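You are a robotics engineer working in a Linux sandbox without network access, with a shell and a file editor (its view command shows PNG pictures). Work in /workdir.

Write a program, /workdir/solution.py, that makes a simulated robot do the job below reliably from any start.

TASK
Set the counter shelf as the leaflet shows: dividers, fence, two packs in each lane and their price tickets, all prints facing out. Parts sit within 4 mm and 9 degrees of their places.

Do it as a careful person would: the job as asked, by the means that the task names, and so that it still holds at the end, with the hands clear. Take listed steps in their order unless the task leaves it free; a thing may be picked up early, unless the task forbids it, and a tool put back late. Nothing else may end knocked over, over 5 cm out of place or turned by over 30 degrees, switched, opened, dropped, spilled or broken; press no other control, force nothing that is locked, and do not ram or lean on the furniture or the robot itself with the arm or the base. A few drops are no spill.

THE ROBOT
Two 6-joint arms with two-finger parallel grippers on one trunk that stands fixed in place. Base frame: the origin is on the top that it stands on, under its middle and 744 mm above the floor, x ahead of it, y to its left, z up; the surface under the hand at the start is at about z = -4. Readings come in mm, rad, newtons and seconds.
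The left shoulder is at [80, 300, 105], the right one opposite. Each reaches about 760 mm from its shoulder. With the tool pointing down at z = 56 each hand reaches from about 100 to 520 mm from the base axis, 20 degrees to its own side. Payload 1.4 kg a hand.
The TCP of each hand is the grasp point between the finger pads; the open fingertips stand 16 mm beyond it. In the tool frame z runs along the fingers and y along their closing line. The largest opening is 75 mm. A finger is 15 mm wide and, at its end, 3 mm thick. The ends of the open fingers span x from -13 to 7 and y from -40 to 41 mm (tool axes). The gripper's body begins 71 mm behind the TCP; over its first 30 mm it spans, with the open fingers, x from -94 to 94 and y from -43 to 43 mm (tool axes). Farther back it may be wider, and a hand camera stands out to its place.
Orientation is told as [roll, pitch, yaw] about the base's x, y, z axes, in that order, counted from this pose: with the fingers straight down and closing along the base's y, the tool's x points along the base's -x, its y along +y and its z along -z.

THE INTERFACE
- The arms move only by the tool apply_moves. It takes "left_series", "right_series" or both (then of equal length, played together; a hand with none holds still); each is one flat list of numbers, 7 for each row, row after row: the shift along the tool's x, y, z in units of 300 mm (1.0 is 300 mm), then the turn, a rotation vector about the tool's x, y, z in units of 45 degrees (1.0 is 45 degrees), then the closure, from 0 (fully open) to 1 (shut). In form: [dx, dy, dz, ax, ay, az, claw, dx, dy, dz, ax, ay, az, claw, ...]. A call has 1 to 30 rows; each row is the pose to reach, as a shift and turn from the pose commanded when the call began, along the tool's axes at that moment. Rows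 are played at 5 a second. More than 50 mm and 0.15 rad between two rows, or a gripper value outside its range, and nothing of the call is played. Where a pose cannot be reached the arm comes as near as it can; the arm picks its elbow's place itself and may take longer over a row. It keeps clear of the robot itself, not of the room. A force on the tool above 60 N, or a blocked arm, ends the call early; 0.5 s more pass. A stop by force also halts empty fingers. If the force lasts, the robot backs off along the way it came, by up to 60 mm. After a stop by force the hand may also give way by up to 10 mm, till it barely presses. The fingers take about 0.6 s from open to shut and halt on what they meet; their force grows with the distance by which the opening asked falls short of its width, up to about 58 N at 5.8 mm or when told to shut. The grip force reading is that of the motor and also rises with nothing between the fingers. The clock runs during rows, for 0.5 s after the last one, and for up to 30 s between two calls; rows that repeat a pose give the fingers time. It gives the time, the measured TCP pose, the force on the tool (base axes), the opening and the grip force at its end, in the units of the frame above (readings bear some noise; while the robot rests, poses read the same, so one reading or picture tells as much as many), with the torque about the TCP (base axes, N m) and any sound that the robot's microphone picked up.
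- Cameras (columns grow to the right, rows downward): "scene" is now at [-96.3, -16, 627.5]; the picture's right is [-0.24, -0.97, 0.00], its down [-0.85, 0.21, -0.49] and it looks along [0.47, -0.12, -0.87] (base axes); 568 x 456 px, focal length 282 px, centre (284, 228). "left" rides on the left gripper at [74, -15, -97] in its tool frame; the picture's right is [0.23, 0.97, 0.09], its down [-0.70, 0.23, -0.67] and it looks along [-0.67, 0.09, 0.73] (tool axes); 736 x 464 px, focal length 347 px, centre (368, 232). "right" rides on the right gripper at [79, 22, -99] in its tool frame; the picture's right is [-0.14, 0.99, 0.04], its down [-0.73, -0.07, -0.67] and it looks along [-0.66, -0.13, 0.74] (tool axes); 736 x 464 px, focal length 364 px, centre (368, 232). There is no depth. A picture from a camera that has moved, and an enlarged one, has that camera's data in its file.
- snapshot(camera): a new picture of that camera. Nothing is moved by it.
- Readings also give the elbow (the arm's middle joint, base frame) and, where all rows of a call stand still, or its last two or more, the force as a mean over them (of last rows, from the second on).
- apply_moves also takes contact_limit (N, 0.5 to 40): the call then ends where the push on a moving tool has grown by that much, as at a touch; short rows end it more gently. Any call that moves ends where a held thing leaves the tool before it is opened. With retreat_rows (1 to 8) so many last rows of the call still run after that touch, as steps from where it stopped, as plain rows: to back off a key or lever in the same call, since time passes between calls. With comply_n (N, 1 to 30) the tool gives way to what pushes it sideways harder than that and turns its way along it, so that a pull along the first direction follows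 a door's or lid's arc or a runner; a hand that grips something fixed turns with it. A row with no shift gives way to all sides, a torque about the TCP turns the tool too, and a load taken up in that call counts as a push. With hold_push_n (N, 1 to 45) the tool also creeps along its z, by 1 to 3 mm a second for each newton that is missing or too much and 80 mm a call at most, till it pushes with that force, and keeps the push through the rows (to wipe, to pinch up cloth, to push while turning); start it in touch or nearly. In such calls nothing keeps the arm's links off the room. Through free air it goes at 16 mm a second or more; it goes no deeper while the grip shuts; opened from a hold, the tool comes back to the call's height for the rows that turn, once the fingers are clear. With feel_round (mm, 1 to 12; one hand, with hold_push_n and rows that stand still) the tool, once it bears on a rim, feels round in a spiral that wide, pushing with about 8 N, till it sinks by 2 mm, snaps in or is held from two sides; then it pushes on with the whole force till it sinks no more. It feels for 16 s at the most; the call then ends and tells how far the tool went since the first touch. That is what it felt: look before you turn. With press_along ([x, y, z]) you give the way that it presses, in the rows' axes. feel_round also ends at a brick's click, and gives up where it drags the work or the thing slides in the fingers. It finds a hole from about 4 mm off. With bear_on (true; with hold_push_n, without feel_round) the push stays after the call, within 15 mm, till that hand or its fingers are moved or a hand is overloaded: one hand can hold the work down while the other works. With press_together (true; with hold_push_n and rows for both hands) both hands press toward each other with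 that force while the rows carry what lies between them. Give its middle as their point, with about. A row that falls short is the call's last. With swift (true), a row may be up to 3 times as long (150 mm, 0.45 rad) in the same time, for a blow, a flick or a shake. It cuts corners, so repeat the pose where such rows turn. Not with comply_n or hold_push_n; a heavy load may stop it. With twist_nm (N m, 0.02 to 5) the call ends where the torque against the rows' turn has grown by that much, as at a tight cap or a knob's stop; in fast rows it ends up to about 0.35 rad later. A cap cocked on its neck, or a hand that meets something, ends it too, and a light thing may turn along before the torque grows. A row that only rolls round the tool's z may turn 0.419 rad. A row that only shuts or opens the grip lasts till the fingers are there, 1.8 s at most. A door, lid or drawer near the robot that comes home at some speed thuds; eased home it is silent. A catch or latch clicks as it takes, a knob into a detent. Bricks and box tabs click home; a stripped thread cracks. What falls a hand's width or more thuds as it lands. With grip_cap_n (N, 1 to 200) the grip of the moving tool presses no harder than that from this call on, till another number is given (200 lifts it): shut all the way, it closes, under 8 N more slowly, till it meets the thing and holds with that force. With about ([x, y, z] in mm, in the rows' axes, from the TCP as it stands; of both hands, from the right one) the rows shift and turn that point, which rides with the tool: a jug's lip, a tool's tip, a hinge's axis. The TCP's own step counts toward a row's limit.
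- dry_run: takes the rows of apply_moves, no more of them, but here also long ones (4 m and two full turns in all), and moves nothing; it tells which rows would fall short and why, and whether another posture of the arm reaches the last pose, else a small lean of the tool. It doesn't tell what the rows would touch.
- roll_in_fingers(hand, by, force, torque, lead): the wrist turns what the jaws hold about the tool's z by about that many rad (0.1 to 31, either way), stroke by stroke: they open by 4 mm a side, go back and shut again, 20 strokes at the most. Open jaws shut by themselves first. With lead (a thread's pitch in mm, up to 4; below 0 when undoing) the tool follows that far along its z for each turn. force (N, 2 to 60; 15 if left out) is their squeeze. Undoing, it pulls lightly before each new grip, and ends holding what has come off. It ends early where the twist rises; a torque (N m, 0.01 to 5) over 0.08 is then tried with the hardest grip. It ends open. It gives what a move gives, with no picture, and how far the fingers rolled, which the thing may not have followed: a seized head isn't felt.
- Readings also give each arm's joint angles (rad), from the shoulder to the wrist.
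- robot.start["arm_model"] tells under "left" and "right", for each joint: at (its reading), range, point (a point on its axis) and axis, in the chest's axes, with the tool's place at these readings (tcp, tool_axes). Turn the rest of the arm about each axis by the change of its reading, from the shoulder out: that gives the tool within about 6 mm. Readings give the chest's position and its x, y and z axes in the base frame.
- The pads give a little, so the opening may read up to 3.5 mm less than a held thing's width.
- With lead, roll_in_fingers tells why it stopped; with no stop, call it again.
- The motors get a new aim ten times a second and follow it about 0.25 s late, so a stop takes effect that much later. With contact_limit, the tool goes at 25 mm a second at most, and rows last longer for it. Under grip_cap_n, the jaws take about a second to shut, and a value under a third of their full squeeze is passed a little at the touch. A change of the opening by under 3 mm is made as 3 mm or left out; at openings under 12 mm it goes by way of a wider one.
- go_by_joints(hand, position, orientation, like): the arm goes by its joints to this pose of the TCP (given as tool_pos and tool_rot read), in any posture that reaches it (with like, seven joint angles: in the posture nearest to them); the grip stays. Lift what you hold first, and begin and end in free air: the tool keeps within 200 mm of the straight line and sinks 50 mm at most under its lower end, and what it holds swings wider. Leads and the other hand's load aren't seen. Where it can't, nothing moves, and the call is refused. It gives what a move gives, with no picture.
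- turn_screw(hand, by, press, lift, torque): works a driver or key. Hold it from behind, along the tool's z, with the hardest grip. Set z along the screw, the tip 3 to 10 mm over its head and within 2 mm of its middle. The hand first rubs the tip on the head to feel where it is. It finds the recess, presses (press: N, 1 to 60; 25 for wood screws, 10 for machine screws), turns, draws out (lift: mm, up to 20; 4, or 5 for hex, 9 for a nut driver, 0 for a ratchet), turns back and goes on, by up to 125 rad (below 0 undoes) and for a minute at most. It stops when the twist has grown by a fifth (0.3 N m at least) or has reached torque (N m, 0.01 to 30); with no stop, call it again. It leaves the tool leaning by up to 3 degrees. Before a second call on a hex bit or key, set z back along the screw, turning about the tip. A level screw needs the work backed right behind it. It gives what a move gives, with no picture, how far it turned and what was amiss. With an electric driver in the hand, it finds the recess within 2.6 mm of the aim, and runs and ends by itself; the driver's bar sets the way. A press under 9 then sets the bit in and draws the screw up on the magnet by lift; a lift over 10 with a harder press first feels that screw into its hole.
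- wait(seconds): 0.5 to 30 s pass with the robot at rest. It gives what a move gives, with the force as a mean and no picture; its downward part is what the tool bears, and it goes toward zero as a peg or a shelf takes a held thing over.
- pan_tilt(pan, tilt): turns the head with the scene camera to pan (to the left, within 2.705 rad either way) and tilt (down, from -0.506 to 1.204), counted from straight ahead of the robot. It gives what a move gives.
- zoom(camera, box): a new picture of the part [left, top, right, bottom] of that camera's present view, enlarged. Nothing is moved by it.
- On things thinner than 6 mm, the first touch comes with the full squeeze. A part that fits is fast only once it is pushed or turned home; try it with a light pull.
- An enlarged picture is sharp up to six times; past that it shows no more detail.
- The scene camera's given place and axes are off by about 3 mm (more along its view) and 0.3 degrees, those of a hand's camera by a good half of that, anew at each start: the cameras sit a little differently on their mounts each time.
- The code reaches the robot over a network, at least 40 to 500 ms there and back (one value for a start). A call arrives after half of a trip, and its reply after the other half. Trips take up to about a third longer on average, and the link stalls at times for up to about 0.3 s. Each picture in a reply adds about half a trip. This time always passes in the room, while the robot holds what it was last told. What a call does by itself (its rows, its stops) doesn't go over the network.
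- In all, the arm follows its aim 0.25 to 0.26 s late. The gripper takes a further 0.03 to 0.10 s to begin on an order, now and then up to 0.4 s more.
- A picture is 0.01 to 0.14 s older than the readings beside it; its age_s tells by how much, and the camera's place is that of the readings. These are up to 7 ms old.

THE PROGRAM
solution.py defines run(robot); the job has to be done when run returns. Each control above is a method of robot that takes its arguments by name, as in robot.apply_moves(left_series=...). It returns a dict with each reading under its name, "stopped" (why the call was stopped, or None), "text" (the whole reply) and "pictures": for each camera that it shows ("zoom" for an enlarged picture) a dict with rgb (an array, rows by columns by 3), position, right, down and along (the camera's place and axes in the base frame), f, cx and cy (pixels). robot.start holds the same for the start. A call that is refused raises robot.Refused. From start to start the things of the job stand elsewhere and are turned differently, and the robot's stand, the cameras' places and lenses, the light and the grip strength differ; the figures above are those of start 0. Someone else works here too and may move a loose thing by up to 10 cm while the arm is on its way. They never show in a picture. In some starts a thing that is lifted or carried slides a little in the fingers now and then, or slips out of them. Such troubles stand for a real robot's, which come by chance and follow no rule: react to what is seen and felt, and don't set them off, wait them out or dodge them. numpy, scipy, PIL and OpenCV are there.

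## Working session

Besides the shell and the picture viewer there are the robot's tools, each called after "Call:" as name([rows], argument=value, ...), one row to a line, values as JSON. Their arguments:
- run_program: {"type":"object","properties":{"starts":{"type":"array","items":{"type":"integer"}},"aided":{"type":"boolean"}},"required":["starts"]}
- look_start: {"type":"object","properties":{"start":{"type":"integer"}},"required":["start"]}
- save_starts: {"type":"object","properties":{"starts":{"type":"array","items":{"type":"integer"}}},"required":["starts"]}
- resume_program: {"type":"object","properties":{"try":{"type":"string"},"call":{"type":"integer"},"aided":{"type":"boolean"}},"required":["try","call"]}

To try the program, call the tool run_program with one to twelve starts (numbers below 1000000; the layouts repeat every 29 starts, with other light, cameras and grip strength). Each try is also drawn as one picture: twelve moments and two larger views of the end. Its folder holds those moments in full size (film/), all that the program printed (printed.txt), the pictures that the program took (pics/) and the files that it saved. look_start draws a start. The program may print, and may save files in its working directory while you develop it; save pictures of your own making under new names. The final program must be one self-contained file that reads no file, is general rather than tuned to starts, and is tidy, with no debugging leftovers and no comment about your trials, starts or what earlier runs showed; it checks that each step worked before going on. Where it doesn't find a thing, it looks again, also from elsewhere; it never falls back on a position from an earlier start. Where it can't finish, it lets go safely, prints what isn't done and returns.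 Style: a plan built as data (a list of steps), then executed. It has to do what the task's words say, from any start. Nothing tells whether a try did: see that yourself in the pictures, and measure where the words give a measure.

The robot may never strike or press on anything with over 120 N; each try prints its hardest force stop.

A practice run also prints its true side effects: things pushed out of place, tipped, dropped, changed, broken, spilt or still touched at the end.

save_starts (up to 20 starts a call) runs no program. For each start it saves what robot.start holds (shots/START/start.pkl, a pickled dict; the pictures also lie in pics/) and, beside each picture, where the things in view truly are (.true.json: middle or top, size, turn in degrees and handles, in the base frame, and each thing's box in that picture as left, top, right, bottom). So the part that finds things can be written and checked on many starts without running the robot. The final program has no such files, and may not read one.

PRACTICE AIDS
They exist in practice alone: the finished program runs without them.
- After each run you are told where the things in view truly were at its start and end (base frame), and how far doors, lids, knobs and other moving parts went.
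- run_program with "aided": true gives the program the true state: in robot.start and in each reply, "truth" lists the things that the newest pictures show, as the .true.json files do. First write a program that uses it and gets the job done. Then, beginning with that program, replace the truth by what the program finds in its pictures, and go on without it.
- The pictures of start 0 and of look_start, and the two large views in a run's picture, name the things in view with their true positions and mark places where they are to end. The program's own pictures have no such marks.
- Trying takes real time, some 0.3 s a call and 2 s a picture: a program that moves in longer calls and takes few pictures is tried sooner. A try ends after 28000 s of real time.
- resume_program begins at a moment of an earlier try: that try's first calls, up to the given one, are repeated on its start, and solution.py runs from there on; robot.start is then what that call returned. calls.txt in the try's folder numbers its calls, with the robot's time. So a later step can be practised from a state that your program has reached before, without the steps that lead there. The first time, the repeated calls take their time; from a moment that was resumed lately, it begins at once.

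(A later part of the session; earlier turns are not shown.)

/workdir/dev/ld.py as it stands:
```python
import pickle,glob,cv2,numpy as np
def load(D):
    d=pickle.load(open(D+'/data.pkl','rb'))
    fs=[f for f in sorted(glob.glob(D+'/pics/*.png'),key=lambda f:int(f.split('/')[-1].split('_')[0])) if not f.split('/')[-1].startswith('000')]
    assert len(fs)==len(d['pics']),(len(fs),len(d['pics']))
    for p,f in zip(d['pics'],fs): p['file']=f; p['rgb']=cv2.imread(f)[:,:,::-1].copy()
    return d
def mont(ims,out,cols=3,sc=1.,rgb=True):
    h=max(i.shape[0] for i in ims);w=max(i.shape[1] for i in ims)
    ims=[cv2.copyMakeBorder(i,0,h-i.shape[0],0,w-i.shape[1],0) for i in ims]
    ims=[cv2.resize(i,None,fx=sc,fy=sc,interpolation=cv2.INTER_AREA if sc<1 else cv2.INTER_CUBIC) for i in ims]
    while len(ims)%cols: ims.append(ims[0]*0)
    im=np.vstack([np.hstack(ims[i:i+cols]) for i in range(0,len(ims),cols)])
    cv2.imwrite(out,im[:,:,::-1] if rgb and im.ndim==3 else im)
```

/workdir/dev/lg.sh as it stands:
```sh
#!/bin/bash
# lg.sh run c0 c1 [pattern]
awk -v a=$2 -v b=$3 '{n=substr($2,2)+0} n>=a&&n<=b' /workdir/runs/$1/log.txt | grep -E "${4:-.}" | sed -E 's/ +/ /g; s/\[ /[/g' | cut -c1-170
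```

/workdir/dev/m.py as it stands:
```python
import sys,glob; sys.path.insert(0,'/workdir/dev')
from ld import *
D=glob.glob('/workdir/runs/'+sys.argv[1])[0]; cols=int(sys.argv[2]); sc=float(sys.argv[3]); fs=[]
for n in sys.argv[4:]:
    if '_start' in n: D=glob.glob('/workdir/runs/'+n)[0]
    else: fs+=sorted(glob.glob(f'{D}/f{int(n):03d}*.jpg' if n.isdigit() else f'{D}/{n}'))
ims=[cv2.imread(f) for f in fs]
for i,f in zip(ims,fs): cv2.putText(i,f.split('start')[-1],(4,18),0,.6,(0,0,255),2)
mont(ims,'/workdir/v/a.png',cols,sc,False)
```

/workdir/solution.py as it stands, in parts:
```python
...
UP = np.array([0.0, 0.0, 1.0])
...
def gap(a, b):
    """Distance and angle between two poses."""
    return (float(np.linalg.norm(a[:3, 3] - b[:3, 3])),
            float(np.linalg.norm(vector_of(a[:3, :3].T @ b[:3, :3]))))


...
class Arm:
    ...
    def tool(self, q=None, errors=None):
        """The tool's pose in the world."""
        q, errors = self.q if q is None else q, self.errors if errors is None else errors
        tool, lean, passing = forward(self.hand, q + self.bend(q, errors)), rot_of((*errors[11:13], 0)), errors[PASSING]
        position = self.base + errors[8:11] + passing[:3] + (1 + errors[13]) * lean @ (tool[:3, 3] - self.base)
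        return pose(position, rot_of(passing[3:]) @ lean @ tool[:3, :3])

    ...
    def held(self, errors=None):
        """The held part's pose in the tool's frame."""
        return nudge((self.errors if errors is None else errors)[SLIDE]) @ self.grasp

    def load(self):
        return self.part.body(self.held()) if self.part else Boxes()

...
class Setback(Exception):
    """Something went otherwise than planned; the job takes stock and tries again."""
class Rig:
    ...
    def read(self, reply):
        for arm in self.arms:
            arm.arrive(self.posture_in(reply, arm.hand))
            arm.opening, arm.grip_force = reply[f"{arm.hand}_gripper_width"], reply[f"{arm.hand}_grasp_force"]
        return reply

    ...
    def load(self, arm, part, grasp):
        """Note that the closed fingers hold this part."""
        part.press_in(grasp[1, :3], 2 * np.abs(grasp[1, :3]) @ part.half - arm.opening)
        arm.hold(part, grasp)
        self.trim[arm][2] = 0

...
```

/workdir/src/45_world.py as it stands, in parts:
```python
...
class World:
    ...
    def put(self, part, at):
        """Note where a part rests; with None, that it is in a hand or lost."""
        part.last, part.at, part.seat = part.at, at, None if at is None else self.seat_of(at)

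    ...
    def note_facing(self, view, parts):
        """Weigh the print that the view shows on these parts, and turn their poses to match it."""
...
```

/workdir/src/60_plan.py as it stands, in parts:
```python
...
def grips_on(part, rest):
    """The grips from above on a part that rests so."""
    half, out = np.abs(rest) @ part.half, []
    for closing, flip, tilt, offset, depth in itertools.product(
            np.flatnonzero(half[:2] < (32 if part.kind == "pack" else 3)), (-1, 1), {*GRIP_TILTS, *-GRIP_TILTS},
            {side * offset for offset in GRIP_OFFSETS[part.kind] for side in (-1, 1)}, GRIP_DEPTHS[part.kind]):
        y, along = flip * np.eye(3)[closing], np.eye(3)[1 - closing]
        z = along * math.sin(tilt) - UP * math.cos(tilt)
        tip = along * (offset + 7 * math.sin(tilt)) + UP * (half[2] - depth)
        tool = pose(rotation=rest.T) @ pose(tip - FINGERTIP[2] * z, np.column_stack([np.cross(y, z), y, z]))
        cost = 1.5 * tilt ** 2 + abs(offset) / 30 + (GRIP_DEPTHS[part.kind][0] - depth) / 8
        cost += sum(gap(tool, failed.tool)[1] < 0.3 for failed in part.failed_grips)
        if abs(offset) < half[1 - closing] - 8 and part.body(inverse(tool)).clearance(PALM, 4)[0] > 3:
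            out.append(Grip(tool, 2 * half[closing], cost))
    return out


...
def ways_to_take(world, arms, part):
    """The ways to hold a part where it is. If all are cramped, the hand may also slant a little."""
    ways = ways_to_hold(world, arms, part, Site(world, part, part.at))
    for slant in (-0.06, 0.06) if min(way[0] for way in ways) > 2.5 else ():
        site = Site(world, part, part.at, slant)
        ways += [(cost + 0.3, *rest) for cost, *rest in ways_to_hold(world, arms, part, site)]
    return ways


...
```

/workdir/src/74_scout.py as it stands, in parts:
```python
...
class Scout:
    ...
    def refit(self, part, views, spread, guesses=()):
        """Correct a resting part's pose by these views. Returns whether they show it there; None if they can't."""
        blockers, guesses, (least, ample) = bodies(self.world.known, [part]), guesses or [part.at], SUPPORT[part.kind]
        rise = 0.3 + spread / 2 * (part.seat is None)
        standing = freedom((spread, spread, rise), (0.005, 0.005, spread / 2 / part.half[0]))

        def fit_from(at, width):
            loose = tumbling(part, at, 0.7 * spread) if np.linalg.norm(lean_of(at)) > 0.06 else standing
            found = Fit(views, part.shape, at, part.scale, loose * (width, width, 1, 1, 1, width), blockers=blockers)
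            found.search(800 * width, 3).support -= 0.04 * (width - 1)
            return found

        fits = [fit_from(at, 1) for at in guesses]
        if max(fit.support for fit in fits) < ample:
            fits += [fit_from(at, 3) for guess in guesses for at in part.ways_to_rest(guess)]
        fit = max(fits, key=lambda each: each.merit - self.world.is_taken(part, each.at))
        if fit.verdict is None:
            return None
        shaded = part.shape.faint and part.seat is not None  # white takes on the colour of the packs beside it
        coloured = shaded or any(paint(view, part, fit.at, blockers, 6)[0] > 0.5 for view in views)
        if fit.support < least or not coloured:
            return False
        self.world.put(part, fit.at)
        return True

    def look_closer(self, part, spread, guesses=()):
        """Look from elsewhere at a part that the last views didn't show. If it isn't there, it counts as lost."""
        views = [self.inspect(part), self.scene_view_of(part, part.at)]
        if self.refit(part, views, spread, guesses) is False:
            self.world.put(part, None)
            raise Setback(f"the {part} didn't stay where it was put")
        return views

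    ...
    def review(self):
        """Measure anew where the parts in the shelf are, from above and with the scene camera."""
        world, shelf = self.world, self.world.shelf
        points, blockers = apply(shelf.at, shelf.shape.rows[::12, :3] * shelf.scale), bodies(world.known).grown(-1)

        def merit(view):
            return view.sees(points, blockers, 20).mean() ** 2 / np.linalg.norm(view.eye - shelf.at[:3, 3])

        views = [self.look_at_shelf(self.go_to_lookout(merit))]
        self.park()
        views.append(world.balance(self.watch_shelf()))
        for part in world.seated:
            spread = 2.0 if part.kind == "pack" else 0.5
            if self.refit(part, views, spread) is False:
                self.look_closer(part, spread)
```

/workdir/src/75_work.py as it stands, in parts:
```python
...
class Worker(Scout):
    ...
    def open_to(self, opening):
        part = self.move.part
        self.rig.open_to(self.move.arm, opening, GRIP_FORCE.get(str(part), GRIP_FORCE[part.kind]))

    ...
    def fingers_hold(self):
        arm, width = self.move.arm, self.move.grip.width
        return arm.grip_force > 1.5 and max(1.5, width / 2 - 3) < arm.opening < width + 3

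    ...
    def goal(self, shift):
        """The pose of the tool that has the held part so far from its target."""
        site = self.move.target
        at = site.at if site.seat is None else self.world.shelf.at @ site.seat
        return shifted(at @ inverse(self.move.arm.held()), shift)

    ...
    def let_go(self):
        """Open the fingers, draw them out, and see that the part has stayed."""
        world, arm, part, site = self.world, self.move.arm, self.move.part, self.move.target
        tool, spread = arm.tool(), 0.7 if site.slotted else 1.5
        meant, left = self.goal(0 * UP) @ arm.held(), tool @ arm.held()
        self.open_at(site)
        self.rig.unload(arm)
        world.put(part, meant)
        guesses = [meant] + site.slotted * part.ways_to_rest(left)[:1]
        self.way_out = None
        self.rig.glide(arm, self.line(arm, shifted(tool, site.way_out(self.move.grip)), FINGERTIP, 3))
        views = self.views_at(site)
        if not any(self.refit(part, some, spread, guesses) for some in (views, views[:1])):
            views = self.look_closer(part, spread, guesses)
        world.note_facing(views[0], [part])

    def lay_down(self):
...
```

```bash
cd /workdir && bash dev/lg.sh 056_start109 455 500 | head -40; cat src/50_arm.py
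```

```text
 337 c455 glide 3 off [-0.1 0.3 6.3] trim [-0.4 -0.1 -0.1]
 340 c456 glide 1 off [0.7 -0.9 0.9] trim [-0.4 -0.1 -0.1]
 341 c457 open 21.5 21.8 0.1
 346 c458 glide 12 off [0.9 -0.1 -0.3] trim [-0.4 -0.1 0. ]
 346 c459 locate l None #33 s0.78/102 [1.6 -0. 0.6 0.1 -0.1 -0. ]
 346 c460 refit divider True #34 s0.77/102 [0.5 0. 0.1 0. 0. -0.1] front 0.0 False ERR [0.4 -5. -0.2] t0
 346 c464 MOVE divider ('left', 'shelf', 0.7, [193.0, 576.0], [310.0, 49.0], 'z', [0.57, 0.0, -0.82], 'y', [0.0, 1.0, 0.0])
 352 c467 locate l True s0.47/167 [-0.8 0.1 1. 0.1 0.3 0. ]
 355 c468 open 21.5 21.8 0.1
 355 c469 locate l True s0.50/168 [-0.3 -0.3 0.4 0.1 0.3 -0. ]
 355 c469 refit divider False #36 s0.14/81 [-2.4 -3.2 -0.3 -0. -0. 0.4] front 0.0 False ERR [0.4 -5.1 -0.2] t0
 355 c470 refit divider False #37 s0.14/81 [-2.4 -3.2 -0.3 -0. -0. 0.4] front 0.0 False ERR [0.4 -5.1 -0.2] t0
 355 c470 PRINT Setback: the divider is not where it was.
 370 c477 locate l True s0.71/486 [-1. -1.1 -0.5 0.2 0.1 0.2]
 370 c477 refit divider True #38 s0.79/277 [0. -0.1 -0. -0. 0. -0.1] front 0.0 top 0.0 False ERR [0.4 -4.9 -0.1] t0
 370 c477 refit red pack True #39 s0.90/402 [-0.3 -0.3 0.2 0. 0. 0.1] front 1.4 False ERR [-0.6 -3.5 -0.1] t0
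 370 c477 HUNT divider (array([193., 576., 18.]), [-0.0, 0.0, 1.0]) top 0.0 front 0.0 ERR [0.4 -4.9 -0.1] t0
 370 c479 MOVE divider ('left', 'shelf', 1.7, [193.0, 576.0], [310.0, 49.0], 'z', [0.57, 0.0, -0.82], 'y', [0.0, 1.0, 0.0])
 375 c482 locate l True s0.46/160 [-0.2 0.4 0.9 0. 0.4 0. ]
 377 c483 open 21.5 21.8 0.1
 377 c484 locate l True s0.47/160 [0. 0.2 0.4 -0. 0.4 0. ]
 377 c484 refit divider False #41 s0.17/84 [-0.2 0.5 0. -0. -0. -0.5] front 0.0 top 0.0 False ERR [0.4 -4.9 -0.1] t0
 377 c485 refit divider False #42 s0.17/84 [-0.2 0.5 0. -0. -0. -0.5] front 0.0 top 0.0 False ERR [0.4 -4.9 -0.1] t0
 377 c485 PRINT Setback: the divider is not where it was.
 393 c492 locate l None #43 s0.00/0.0 [0. 0. 0. 0. 0. 0.]
 393 c492 refit divider True #44 s0.73/288 [0.2 -0.1 -0. 0. 0. -0.2] front 0.0 top 0.0 False ERR [-0. -4.8 0.1] t0
 393 c492 refit red pack True #45 s0.91/201 [0.2 0.2 -0. 0. -0. -0.2] front 1.4 False ERR [-0.8 -3.4 -0.2] t0
 393 c492 HUNT divider (array([193., 576., 18.]), [-0.0, 0.0, 1.0]) top 0.0 front 0.0 ERR [-0. -4.8 0.1] t0
 393 c494 MOVE divider ('left', 'shelf', 2.7, [193.0, 576.0], [310.0, 49.0], 'z', [0.57, 0.0, -0.82], 'y', [0.0, 1.0, 0.0])
 399 c497 locate l True s0.45/151 [-0.1 -0.2 0.1 -0.1 0.2 0. ]
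 401 c498 open 21.5 21.8 0.1
 401 c499 locate l True s0.46/152 [0.1 -0.1 0.1 -0. 0.2 0.1]
 401 c499 refit divider False #47 s0.14/84 [-0.7 -0.5 -0.1 0. 0. -0.9] front 0.0 top 0.0 False ERR [-0. -4.8 0.1] t0
 401 c500 refit divider False #48 s0.14/84 [-0.7 -0.5 -0.1 0. 0. -0.9] front 0.0 top 0.0 False ERR [-0. -4.8 0.1] t0
 401 c500 PRINT Setback: the divider is not where it was.


# ---------------------------------------------------------------------------
# An arm, and where it truly is
# ---------------------------------------------------------------------------

# Expected errors: joint zeros (6), sag of shoulder and elbow (2), place (3), lean (2) and scale of the stand.
# Then shifts and turns: of the camera on its bracket, of the tool as it is just now, and of a held part.
ERROR_SPREAD = np.repeat([0.03, 0.006, 7.0, 0.004, 0.008, 1.3, 0.003, 1.8, 0.005, 0], [6, 2, 3, 2, 1, 3, 3, 3, 3, 6])
BRACKET, PASSING, SLIDE = slice(14, 20), slice(20, 26), slice(26, 32)
# How a part may have shifted and turned between the fingers, in the tool's axes.
SLIDING = np.r_[np.zeros(26), 1.0, 0.4, 1.0, 0.01, 0.02, 0.005]
# Where else to look for it: how far it may have dropped and swung.
SLIDE_DROPS, SLIDE_SWINGS = (0, 5, 11, 17), (0, -0.12, 0.12, -0.24, 0.24)
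# How far the tool may shift and turn all at once, as a joint falls through its play.
BACKLASH = np.repeat([0, 2.0, 0.012, 0], [20, 3, 3, 6])


def nudge(change):
    return pose(change[:3], rot_of(change[3:]))


class Arm:
    """Maps between postures as read and poses in the world, and learns that map from pictures (a Kalman filter)."""

    def __init__(self, hand, mount, is_allowed):
        self.hand, self.mount, self.base = hand, mount, ARM_BASE[hand]
        self.is_allowed = is_allowed  # tells whether the robot lets an arm take a posture
        self.q = self.opening = self.grip_force = None
        self.part = self.grasp = None  # what the hand holds, and its pose in the tool's frame when it was taken
        self.forget()

    def forget(self):
        self.errors, self.covariance, self.sightings = 0 * ERROR_SPREAD, np.diag(ERROR_SPREAD ** 2), 0

    def arrive(self, q):
        """The farther the arm has gone, the less is left of the tool's passing error."""
        kept = np.ones_like(self.errors)
        kept[PASSING] = 0.96 * math.exp(-way_length([q if self.q is None else self.q, q]) / 600)
        self.q, self.errors = q, kept * self.errors
        self.covariance = np.outer(kept, kept) * self.covariance + np.diag((1 - kept ** 2) * ERROR_SPREAD ** 2)

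    def hold(self, part, grasp=None):
        self.part, self.grasp = part, grasp
        self.errors[SLIDE] = self.covariance[SLIDE] = self.covariance[:, SLIDE] = 0
        self.covariance += np.diag(0.8 * SLIDING) ** 2

    @staticmethod
    def bend(q, errors):
        upper, fore = math.sin(q[1]), math.sin(q[1] + q[2] - FOREARM_BEND)
        return errors[:6] + (0, errors[6] * (upper + 0.7 * fore), errors[7] * fore, 0, 0, 0)

    def tool(self, q=None, errors=None):
        """The tool's pose in the world."""
        q, errors = self.q if q is None else q, self.errors if errors is None else errors
        tool, lean, passing = forward(self.hand, q + self.bend(q, errors)), rot_of((*errors[11:13], 0)), errors[PASSING]
        position = self.base + errors[8:11] + passing[:3] + (1 + errors[13]) * lean @ (tool[:3, 3] - self.base)
        return pose(position, rot_of(passing[3:]) @ lean @ tool[:3, :3])

    def camera(self, q=None, errors=None):
        return self.tool(q, errors) @ self.mount @ nudge((self.errors if errors is None else errors)[BRACKET])

    def held(self, errors=None):
        """The held part's pose in the tool's frame."""
        return nudge((self.errors if errors is None else errors)[SLIDE]) @ self.grasp

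    def load(self):
        return self.part.body(self.held()) if self.part else Boxes()

    def reach(self, tool, margin=0.0):
        """The posture that brings the tool to this pose, or None."""
        errors, passing, lean = self.errors, self.errors[PASSING], rot_of((*self.errors[11:13], 0))
        position = self.base + lean.T @ (tool[:3, 3] - self.base - errors[8:11] - passing[:3]) / (1 + errors[13])
        bent = posture(self.hand, pose(position, lean.T @ rot_of(-passing[3:]) @ tool[:3, :3]), -0.2)
        if bent is None:
            return None
        q = bent - self.bend(bent - errors[:6], errors)
        return q if min((np.minimum(q, bent) - Q_LOW).min(), (Q_HIGH - np.maximum(q, bent)).min()) >= margin else None

    def reach_leaning(self, tool, pivot, most, margin=0.03):
        """As reach, but the tool may lean outward about the pivot, by as little as will do."""
        across = unit(np.cross(tool[:3, 3] - self.base, UP))
        for lean in np.arange(0, most + 1e-6, 0.025):
            q = self.reach(pose(pivot, rot_of(lean * across)) @ pose(-pivot) @ tool, margin)
            if q is not None:
                return q
        return None

    def rates(self, seems, pivot):
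        """How a pose that depends on the errors shifts, and turns about the pivot, with each of them."""
        undo, steps = inverse(seems(self.errors)), np.maximum(0.01 * ERROR_SPREAD, 1e-4)
        moves = np.array([seems(self.errors + step) @ undo for step in np.diag(steps)])
        return np.hstack([moves[:, :3] @ (*pivot, 1) - pivot, moves[:, (2, 0, 1), (1, 2, 0)]]).T / steps

    def doubt(self, q):
        """The variance of the TCP's place in this posture, as the hand's camera would judge it."""
        rates = self.rates(lambda errors: self.camera(q, errors), self.tool(q)[:3, 3])[:3]
        return np.trace(rates @ self.covariance @ rates.T)

    def learn(self, view, shape, scale, seems, noise, blockers):
        """Learn from a shape whose pose in the view is seems(errors). Returns the fit."""
        tcp = self.tool()[:3, 3]
        rates = self.rates(seems, tcp)
        gain = self.covariance @ rates.T
        spread = rates @ gain + np.diag(np.repeat([noise, noise / 350], 3) ** 2)
        loose = np.vstack([np.linalg.cholesky(spread), np.zeros(6)])
        fit = Fit([view], shape, seems(self.errors), scale, loose, tcp, blockers)
        if fit.search(5000 if self.sightings < 4 else 800).verdict:
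            information = fit.information[:6, :6]
            self.errors = self.errors + gain @ np.linalg.solve(spread, fit.change[:6])
            learnt = gain @ information @ np.linalg.solve(np.eye(6) + spread @ information, gain.T)
            self.covariance = self.covariance - (learnt + learnt.T) / 2
        return fit

    def locate(self, view, scenery, noise):
        """Learn from how the hand's view shows scenery whose places are known this well. Returns the verdict."""
        def seems(errors):
            return view.at @ inverse(self.camera(None, errors))

        errors, covariance, outcomes = self.errors, self.covariance, []
        for jolted in (False, True):
            self.errors, self.covariance = errors, covariance + np.diag(jolted * BACKLASH) ** 2
            fit = self.learn(view, scenery, 1.0, seems, noise, self.load().placed(self.tool()).grown(2.5))
            outcomes.append((fit.support - jolted * (0.03 + 5 / (fit.seen + 1)), self.errors, self.covariance, fit))
            if fit.support > 0.85:
                break
        _, self.errors, self.covariance, fit = max(outcomes, key=lambda each: each[0])
        view.move_to(self.camera())
        verdict = fit.verdict if fit.seen > 150 else None
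        self.sightings += bool(verdict)
        return verdict

    def watch_part(self, hand_view, scene_view, blockers):
        """Learn from how the views show the held part, which now and then slides far. Returns their verdicts."""
        def in_scene(errors):
            return self.tool(None, errors) @ self.held(errors)

        def in_hand(errors):
            return hand_view.at @ inverse(self.camera(None, errors)) @ in_scene(errors)

        errors, covariance, outcomes = self.errors, self.covariance, []
        down = -self.tool()[2, :3] * (1, 0, 1)
        for slid, drop, swing in ((False, 0, 0), *itertools.product([True], SLIDE_DROPS, SLIDE_SWINGS)):
            self.errors, self.covariance = errors.copy(), covariance + np.diag((2.5 if slid else 0.3) * SLIDING) ** 2
            self.errors[SLIDE] += (*drop * down, 0, swing, 0)
            fits = [self.learn(view, self.part.shape, self.part.scale, seems, noise, blockers)
                    for view, seems, noise in ((hand_view, in_hand, 0.3), (scene_view, in_scene, 0.6))]
            shown = sum(fit.support * fit.seen for fit in fits)
            support = (shown + 10 - 6 * slid) / (sum(fit.seen for fit in fits) + 20)
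            rarity = 0.02 * slid + 0.002 * np.linalg.norm((self.errors - errors)[SLIDE] / SLIDING[SLIDE])
            if not slid or shown > outcomes[0][1] + 4:
                outcomes.append((support - rarity, shown, self.errors, self.covariance, fits))
        *_, self.errors, self.covariance, fits = max(outcomes, key=lambda each: each[0])
        return [fit.verdict for fit in fits]
```

```bash
cd /workdir && bash dev/lg.sh 056_start109 500 560 | head -40; python3 dev/m.py 056_start109 2 0.9 f036re0.jpg f041re0.jpg f047re0.jpg f034re0.jpg
```

```text
 401 c500 refit divider False #48 s0.14/84 [-0.7 -0.5 -0.1 0. 0. -0.9] front 0.0 top 0.0 False ERR [-0. -4.8 0.1] t0
 401 c500 PRINT Setback: the divider is not where it was.
 417 c507 locate l True s0.95/364 [2.9 -1.2 0.5 0.1 0.2 -0. ]
 417 c507 refit divider True #49 s0.74/288 [0.5 0.1 -0.1 0. -0. -0.3] front 0.0 top 0.0 False ERR [-0.7 -4.3 -0.1] t0
 417 c507 refit red pack True #50 s0.92/402 [0.1 -0. 0.3 -0. -0. 0.2] front 1.4 False ERR [-0.8 -3.3 0.1] t0
 417 c507 HUNT divider (array([193., 577., 18.]), [0.0, -0.0, 1.0]) top 0.0 front 0.0 ERR [-0.7 -4.3 -0.1] t0
 417 c525 MOVE divider ('left', 'shelf', 3.7, [193.0, 577.0], [310.0, 49.0], 'z', [0.17, 0.0, -0.98], 'y', [0.0, 1.0, 0.0])
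 430 c528 locate l True s0.67/220 [-0.3 -0.2 0.5 -0. 0.4 -0.1]
 433 c529 open 21.5 21.8 0.1
 433 c530 locate l True s0.67/220 [0.1 -0.1 0.3 -0.1 0.4 -0.1]
 433 c530 refit divider True #52 s0.56/134 [-0.2 -0. 0. 0. 0. -0.4] front 0.0 top 0.0 False ERR [-0.6 -4.5 -0.1] t0
 437 c531 glide 5 off [0.1 -0.6 -0.2] trim [-0.4 -0.1 0. ]
 437 c532 locate l True s0.62/223 [-0. 0.1 -0. -0. 0.3 0.1]
 437 c532 refit divider True #53 s0.37/140 [-0.6 -0.7 0.1 0. 0. 0.2] front 0.0 top 0.0 False ERR [-0.4 -4.9 -0.1] t0
 441 c533 glide 6 off [0.1 0.5 -0.4] trim [-0.4 0. 0. ]
 441 c534 locate l True s0.60/214 [-0.6 0.3 -0.1 0.1 0. 0.1]
 441 c534 refit divider True #54 s0.36/138 [-0.1 1. -0.2 -0. -0. 0.1] front 0.0 top 0.0 False ERR [-0.3 -5.4 -0.1] t0
 444 c535 open 0 3.1 33.6
 448 c536 glide 6 off [-0.4 -0.1 -0.5] trim [-0.5 -0.1 0. ]
 456 c541 locate l True s0.82/977 [-0.4 -0.2 0.5 -0. 0. -0.1]
 456 c543 locate l True s0.81/977 [-0.1 -0.1 0.2 -0. 0. -0. ]
 456 c543 shelf l True #55 s0.82/766 [0.2 -0.3 -0.1 0.1 0.1 0. ]
 456 c543 part [True, None] [-0.2 -0.1 -0. 0.1 -0.1 -0. ]
 456 c543 hold divider [0.6 -0.1 -0.5 0.1 -0.2 -0. ] foot [-23.5 -0.1 51. -0.8 -0.4 -0.4] ERR [0.4 -0.8 0.3] t1 F [-2.1, 2.2, 0.7]
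 463 c544 glide 8 off [-0.4 0.2 1.5] trim [-0.3 -0.1 0.1]
 463 c546 locate l True s0.81/619 [0.3 0.4 -0.9 -0. -0.1 0.2]
 463 c546 shelf l True #56 s0.81/570 [0.4 0.1 -0.8 0. -0.1 0.3]
 463 c546 part [True, None] [-0.3 -0.1 -0. 0.1 -0.2 -0. ]
 463 c546 hold divider [0.6 -0.1 -0.5 0.1 -0.2 -0. ] foot [-0.6 -0.4 35.4 -0.1 0.2 -0. ] ERR [-0.3 -0.7 0.6] t0 F [1.0, -0.5, 0.2]
 468 c547 glide 5 off [0.2 1.1 0.5] trim [-0.2 -0.2 -0.1]
 471 c548 glide 4 off [0.3 -0.3 1.5] trim [-0.2 -0.2 -0.1]
 475 c549 glide 5 off [0.1 -1.3 1.7] trim [-0.2 -0.2 -0.1]
 478 c550 glide 5 off [-0.4 -0.8 2. ] trim [-0.2 -0.2 -0.1]
 478 c552 locate l True s0.81/560 [-0.4 -0.7 0.6 -0.1 0. -0. ]
 478 c552 shelf l True #57 s0.81/553 [-0.2 -0.5 0.3 0. 0.1 0. ]
 478 c552 part [None, None] [-0.3 -0.1 -0. 0.1 -0.2 -0. ]
 478 c552 hold divider [0.6 -0.1 -0.5 0.1 -0.2 -0. ] foot [-0.2 -0.3 0.4 -0.2 0.1 -0. ] ERR [0.5 -0.3 0.4] t0 F [-0.3, 0.1, -0.1]
 481 c553 open 10.5 10.1 0.0
 486 c554 glide 12 off [0.8 0.6 -0.8] trim [-0.2 -0.2 0. ]
 486 c556 locate l True s0.83/663 [0.7 1. -0. -0.1 0. 0.1]
```

View /workdir/v/a.png

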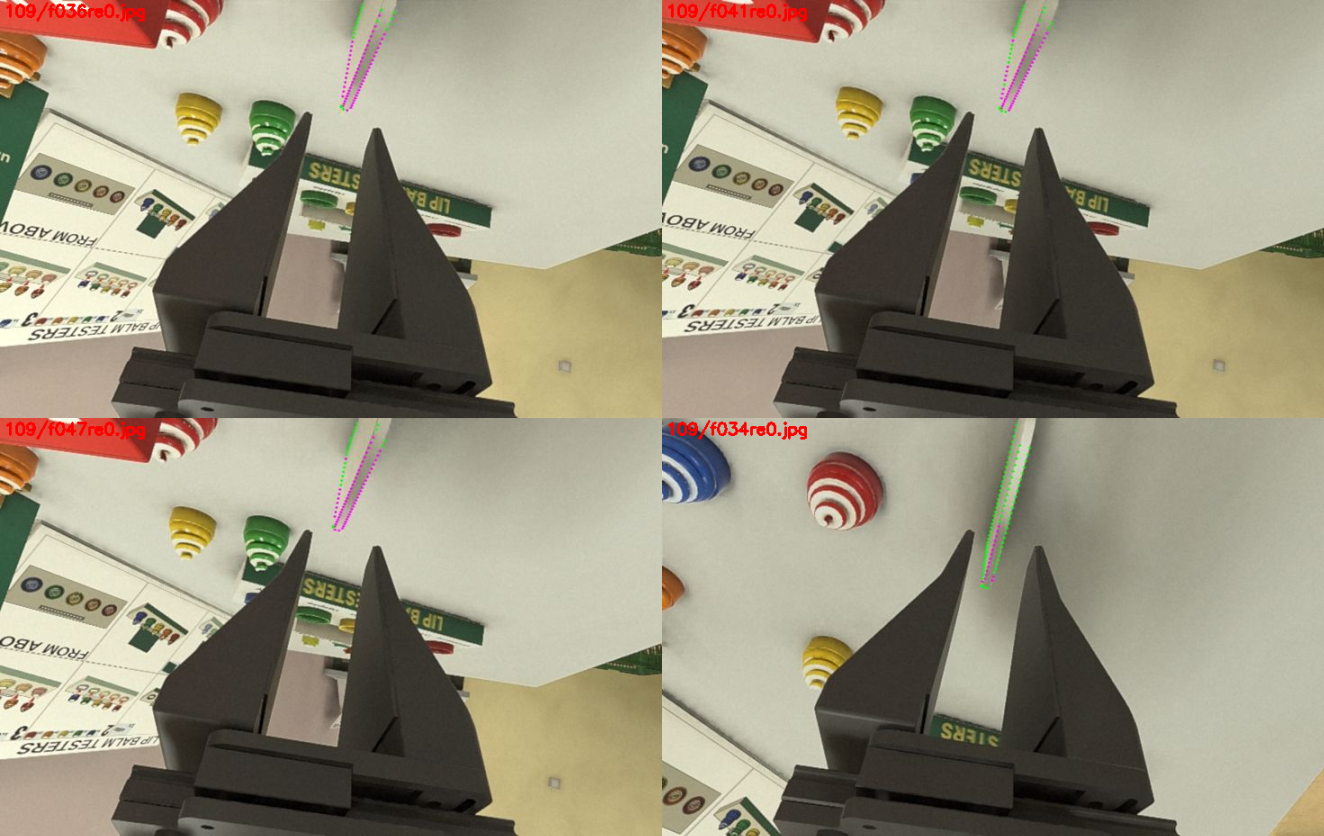

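```bash
cd /workdir && cp -r src dev/old/src_056 && cat dev/ed.py && python3 - <<'E'
import sys; sys.path.insert(0,'dev')
def sub(f,a,b):
    s=open(f).read(); assert s.count(a)==1,(f,a,s.count(a)); open(f,'w').write(s.replace(a,b))
sub('src/60_plan.py',"if min(way[0] for way in ways) > 2.5 else ():","if all(way[0] > 2.5 for way in ways) else ():")
sub('src/60_plan.py',"cost += sum(gap(tool, failed.tool)[1] < 0.3 for failed in part.failed_grips)","cost += 1.5 * sum(gap(tool, failed.tool)[1] < 0.3 for failed in part.failed_grips)")
sub('src/74_scout.py',"""        if max(fit.support for fit in fits) < ample:
""","""        if max(fit.support for fit in fits) < ample and any(fit.verdict is not None for fit in fits):
""")
sub('src/74_scout.py',"""            spread = 2.0 if part.kind == "pack" else 0.5
            if self.refit(part, views, spread) is False:
                self.look_closer(part, spread)
""","""            spread, before = 2.0 if part.kind == "pack" else 0.5, part.at
            if self.refit(part, views, spread) is False or gap(before, part.at)[0] > 3:
                self.look_closer(part, spread, [before, part.at])
""")
sub('src/75_work.py',"""        tool, spread = arm.tool(), 0.7 if site.slotted else 1.5
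        meant, left = self.goal(0 * UP) @ arm.held(), tool @ arm.held()
""","""        tool, grasp, spread = arm.tool(), arm.held(), 0.7 if site.slotted else 1.5
        meant, left = self.goal(0 * UP) @ grasp, tool @ grasp
""")
sub('src/75_work.py',"""            views = self.look_closer(part, spread, guesses)
        world.note_facing(views[0], [part])
""","""            self.catch_if_clinging(grasp)
            views = self.look_closer(part, spread, guesses)
        world.note_facing(views[0], [part])

    def catch_if_clinging(self, grasp):
        \"\"\"A light part may cling to a finger and come away with the hand. Then it is gripped again.\"\"\"
        part = self.move.part
        self.open_to(0)
        if self.fingers_hold():
            self.world.put(part, None)
            self.rig.load(self.move.arm, part, grasp)
            raise Setback(f"the {part} has clung to the fingers")
""")
E
cat src/*.py > solution.py; python3 -c "import solution"; awk 'length>120' solution.py | wc -l; cat src/45_world.py
```

```text
import glob
def F(f): return glob.glob(f'/workdir/src/{f}*')[0] if f[0].isdigit() else '/workdir/'+f
def sub(f,a,b,c=1):
    f=F(f); s=open(f).read(); assert a in s,(f,a); open(f,'w').write(s.replace(a,b,c))
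def span(f,a,b,new):
    """replace from a up to (not including) b; b=None: to the end"""
    f=F(f); s=open(f).read(); i=s.index(a); j=len(s) if b is None else s.index(b,i+1); open(f,'w').write(s[:i]+new+s[j:])
0


# ---------------------------------------------------------------------------
# What is known of the table
# ---------------------------------------------------------------------------

# The least merit of a find, and between which distances from the shelf it is looked for.
SOUGHT = {"pack": (0.6, 0, 700), "sign": (0.25, 320, 800), "fence": (0.45, 0, 500), "divider": (0.55, 0, 480),
          "ticket": (0.55, 0, 500)}
CLUTTER_CELLS, CLUTTER_HEIGHT = 10, 45.0
# How far apart two plates in one rack are at the most, and how far the rack reaches round each of them.
RACK_LENGTH, RACK_REACH = 130.0, 40.0


class World:
    """The things of the job, and where the table is free."""

    def __init__(self):
        self.shelf, self.leaflet, self.sign, self.lanes = Thing("shelf"), Thing("leaflet"), Thing("sign"), None
        self.parts = [Thing("divider") for _ in range(3)] + [Thing("fence")]
        self.parts += [Thing(kind, colour) for kind in ("pack", "pack", "ticket") for colour in COLOURS]
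        self.walls = self.clutter = Boxes()
        self.bare, self.taken, self.racks = (np.zeros(GRID.shape[:2], bool) for _ in range(3))

    @property
    def known(self):
        return [thing for thing in (self.shelf, self.leaflet, self.sign, *self.parts) if thing.at is not None]

    @property
    def missing(self):
        return [part for part in self.parts if part.at is None]

    @property
    def loose(self):
        return [part for part in self.parts if part.at is not None and part.seat is None]

    @property
    def seated(self):
        return [part for part in self.parts if part.seat is not None]

    @property
    def loose_plates(self):
        return [part for part in self.loose if part.kind != "pack"]

    def scenery(self, things):
        """The edges of these things as one shape, with all known things to hide them."""
        rows, count = [], 0
        for thing in things:
            rows.append(thing.shape.placed_rows(thing.at, thing.scale))
            rows[-1][:, 12] += count * (rows[-1][:, 12] >= 0)
            count += len(thing.shape.body)
        return Shape(bodies(things) + bodies(self.known, things), np.vstack(rows))

    def balance(self, view):
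        """Set the view's white by the table."""
        points = level(TABLE, 10)[10:32, 25:80].reshape(-1, 3)
        view.balance(points[view.sees(points, bodies(self.parts))])
        return view

    def move_shelf(self, at):
        self.shelf.at = at
        for part in self.seated:
            part.at = at @ part.seat

    def seat_of(self, at):
        """This pose in the shelf's frame, or None if it lies outside the shelf."""
        seat = inverse(self.shelf.at) @ at
        return seat if np.all(np.abs(seat[:2, 3]) < self.shelf.half[:2]) else None

    def put(self, part, at):
        """Note where a part rests; with None, that it is in a hand or lost."""
        part.last, part.at, part.seat = part.at, at, None if at is None else self.seat_of(at)

    def lose(self, part):
        """Note that a part is not where it was thought to be."""
        part.not_at.append(part.at)
        self.put(part, None)

    def is_taken(self, part, at):
        """Whether the middle of this pose lies in another part of the same kind."""
        fellows = bodies((other for other in self.parts if other.kind == part.kind), [part])
        return Boxes(at[:3, 3], np.eye(3), (0, 0, 0)).clearance(fellows, 6)[0] < 5

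    def free_poses(self, part, rest, shunned):
        """Poses in which the part can rest so on bare table, each with the space that is left round it."""
        half = np.abs(rest) @ part.half
        free = ndimage.binary_closing(self.bare, iterations=2) & ~self.taken
        free &= ~shadow(bodies(self.known, [part]) + self.clutter + shunned, TABLE)
        space = CELL * ndimage.distance_transform_edt(free)
        spots, out = GRID[::8, ::8][space[::8, ::8] > 10], []
        outline = np.array([(x, y, 0) for x in np.linspace(-1, 1, 9) for y in (-1, 1)]) * half
        for turn in map(rot_z, np.arange(12) * math.pi / 6):
            cells = (spots[:, None] + (outline @ turn.T)[:, :2] - GRID[0, 0]) / CELL
            left = ndimage.map_coordinates(space, cells.transpose(2, 0, 1), order=0).min(axis=1)
            good, left, chosen = spots[left > 10], left[left > 10], set()
            stretch = [np.abs(np.linalg.norm(good - base[:2], axis=1) - 300) for base in ARM_BASE.values()]
            for awkward in (*stretch, np.maximum(*stretch)):
                order = np.argsort(awkward / 100 + 25 / left)
                chosen.update(order[apart(good[order], 60, 8)])
            out += [(pose((*good[k], TABLE + half[2]), turn @ rest), left[k]) for k in chosen]
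        return out

    def take_in_fixtures(self, view, overview):
        """Find the shelf, the leaflet and the walls, as far as they are not known."""
        if not self.lanes:
            fit = find_shelf(view, self.shelf)
            if fit:
                self.move_shelf(fit.at)
                for thing in (self.shelf, *self.parts):
                    thing.scale = fit.scale
        if self.shelf.at is not None and not self.lanes:
            leaflet, self.lanes = find_leaflet(view, overview, self.shelf)
            if leaflet:
                self.leaflet = leaflet
                self.walls = find_walls(overview, leaflet, bodies(self.known))

    def take_in_parts(self, view):
        """Find in this view what is missing, and note which way the parts face and where the table is bare."""
        wanted, distance = self.missing, np.linalg.norm(GRID - self.shelf.at[:2, 3], axis=-1)
        for kind, (least, near, far) in SOUGHT.items():
            region = ~shadow(self.walls, TABLE) & (distance >= near) & (distance < far)
            self.seek(view, kind, least, region)
            fellows = [plate for plate in self.loose_plates if plate.kind == kind]
            self.seek(view, kind, least, shadow(bodies(fellows).grown(90), TABLE) if fellows else region)
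        self.note_facing(view, wanted)
        self.note_table(view)

    def take_in_fallen(self, part, at):
        """Note a part that was found with any face up."""
        if at[2, 2] < -0.7:
            at = at @ HEADSTAND
        if np.linalg.norm(lean_of(at)) < 0.08:
            at = pose(at[:3, 3], rot_of(lean_of(at)) @ at[:3, :3])
        self.put(part, at)
        self.taken &= self.racks | ~shadow(part.body().grown(30), TABLE)
        self.note_clutter()

    def seek(self, view, kind, least, region):
        """Give the best finds in this region to the missing things of one kind."""
        wanted = [each for each in (self.sign, *self.parts) if each.kind == kind and each.at is None]
        foot = TABLE + RACK_FLOOR * self.shelf.scale * (kind != "pack")
        finds = [(*find, colour) for colour, thing in {each.colour: each for each in wanted}.items()
                 for find in find_parts(view, thing, foot, self.known, region) if find[0] > least]
        for _ in wanted:
            offers = [(merit - 0.25 * self.doubts(thing, at), thing, at, hue) for merit, hue, at, colour in finds
                      for thing in wanted if thing.colour == colour and thing.at is None]
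            for merit, thing, at, hue in sorted(offers, key=lambda offer: -offer[0]):
                if merit > least and self.hue_suits(thing, hue) and self.has_room(thing, at):
                    self.note_find(thing, at, hue)
                    break

    def note_find(self, thing, at, hue):
        """Note where a thing stands. A plate that seemed to stand inside a pack was only the pack's edge."""
        for plate in self.loose_plates if thing.kind == "pack" else ():
            if plate.body().clearance(thing.body(at), 9)[0] < 1:
                plate.at = None
        thing.at, thing.hue, thing.front = at, hue, 0.0

    def doubts(self, thing, at):
        """How much speaks against a find: that it was wrong before, or that it isn't in the rack of its kind."""
        strays = thing.kind != "pack" and any(
            gap(plate.at, at)[0] > RACK_LENGTH if plate.kind == thing.kind else gap(plate.at, at)[0] < RACK_REACH
            for plate in self.loose_plates)
        return strays + sum(gap(wrong, at)[0] < 10 for wrong in thing.not_at)

    def hue_suits(self, thing, hue):
        """Whether the hue is of the thing's colour and of no other, going by those found on things of its kind."""
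        found = [(other.colour, other.hue) for other in self.known if other.kind == thing.kind]

        def suits(colour):
            steps = [(np.sign(COLOURS.index(colour) - COLOURS.index(other)), hue - seen) for other, seen in found]
            return (HUES[colour][0] < hue < HUES[colour][1]
                    and all(order * step > 4 if order else abs(step) < 9 for order, step in steps))

        return thing.colour is None or list(filter(suits, COLOURS)) == [thing.colour]

    def has_room(self, thing, at):
        others = bodies(self.known, self.loose_plates if thing.kind == "pack" else ())
        return thing.body(at).clearance(others + self.walls, 9)[0] > (4 if thing.kind == "divider" else -4)

    def note_facing(self, view, parts):
        """Weigh the print that the view shows on these parts, and turn their poses to match it."""
        for part in parts:
            if part.kind in PRINTED_BANDS and part.at is not None:
                blockers = bodies(self.known, [part])
                part.top += Face(view, part, blockers).top_evidence()
                if part.top < 0:
                    self.put(part, part.at @ HEADSTAND)
                    part.top, part.front = -part.top, 0.0
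                part.front += Face(view, part, blockers).front_evidence()
                if part.front < 0:
                    self.put(part, part.at @ HALF_TURN)
                    part.front = -part.front

    def note_table(self, view):
        """Note where the view shows bare table, and where something unknown."""
        points = level(TABLE + 10)
        hidden = shadow(bodies(self.known).grown(6) + view.blockers, TABLE + 10, view.eye)
        seen = view.shows(points) & ~hidden & ~shadow(self.walls.grown(25), TABLE) & (GRID[..., 0] > 40)
        seen &= np.linalg.norm(GRID - view.eye[:2], axis=-1) < 1.6 * view.eye[2]
        _, saturation, brightness = view.tint(points)
        self.taken |= seen & ndimage.binary_opening((saturation > 0.3) | (brightness < 0.3))
        self.bare |= seen & (saturation < 0.2) & (ndimage.morphological_gradient(brightness, 2) < 0.1)
        self.bare |= shadow(bodies(part for part in self.parts if part.kind == "pack").grown(8), TABLE)
        self.racks |= shadow(bodies(self.loose_plates).grown(60), TABLE)
        self.note_clutter()

    def note_clutter(self):
        """Stand boxes wherever something unknown is on the table."""
        tiles = [mask.reshape(-1, CLUTTER_CELLS, mask.shape[1] // CLUTTER_CELLS, CLUTTER_CELLS).mean(axis=(1, 3))
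                 for mask in (self.taken, self.racks)]
        side = CELL * CLUTTER_CELLS
        self.clutter = joined(boxes([(x, x + side), (y, y + side), (TABLE, TABLE + height)]) for (x, y), height in zip(
            GRID[::CLUTTER_CELLS, ::CLUTTER_CELLS][tiles[0] > 0.1],
            np.where(tiles[1] > 0, RACK_TOP * self.shelf.scale, CLUTTER_HEIGHT)[tiles[0] > 0.1]))
```

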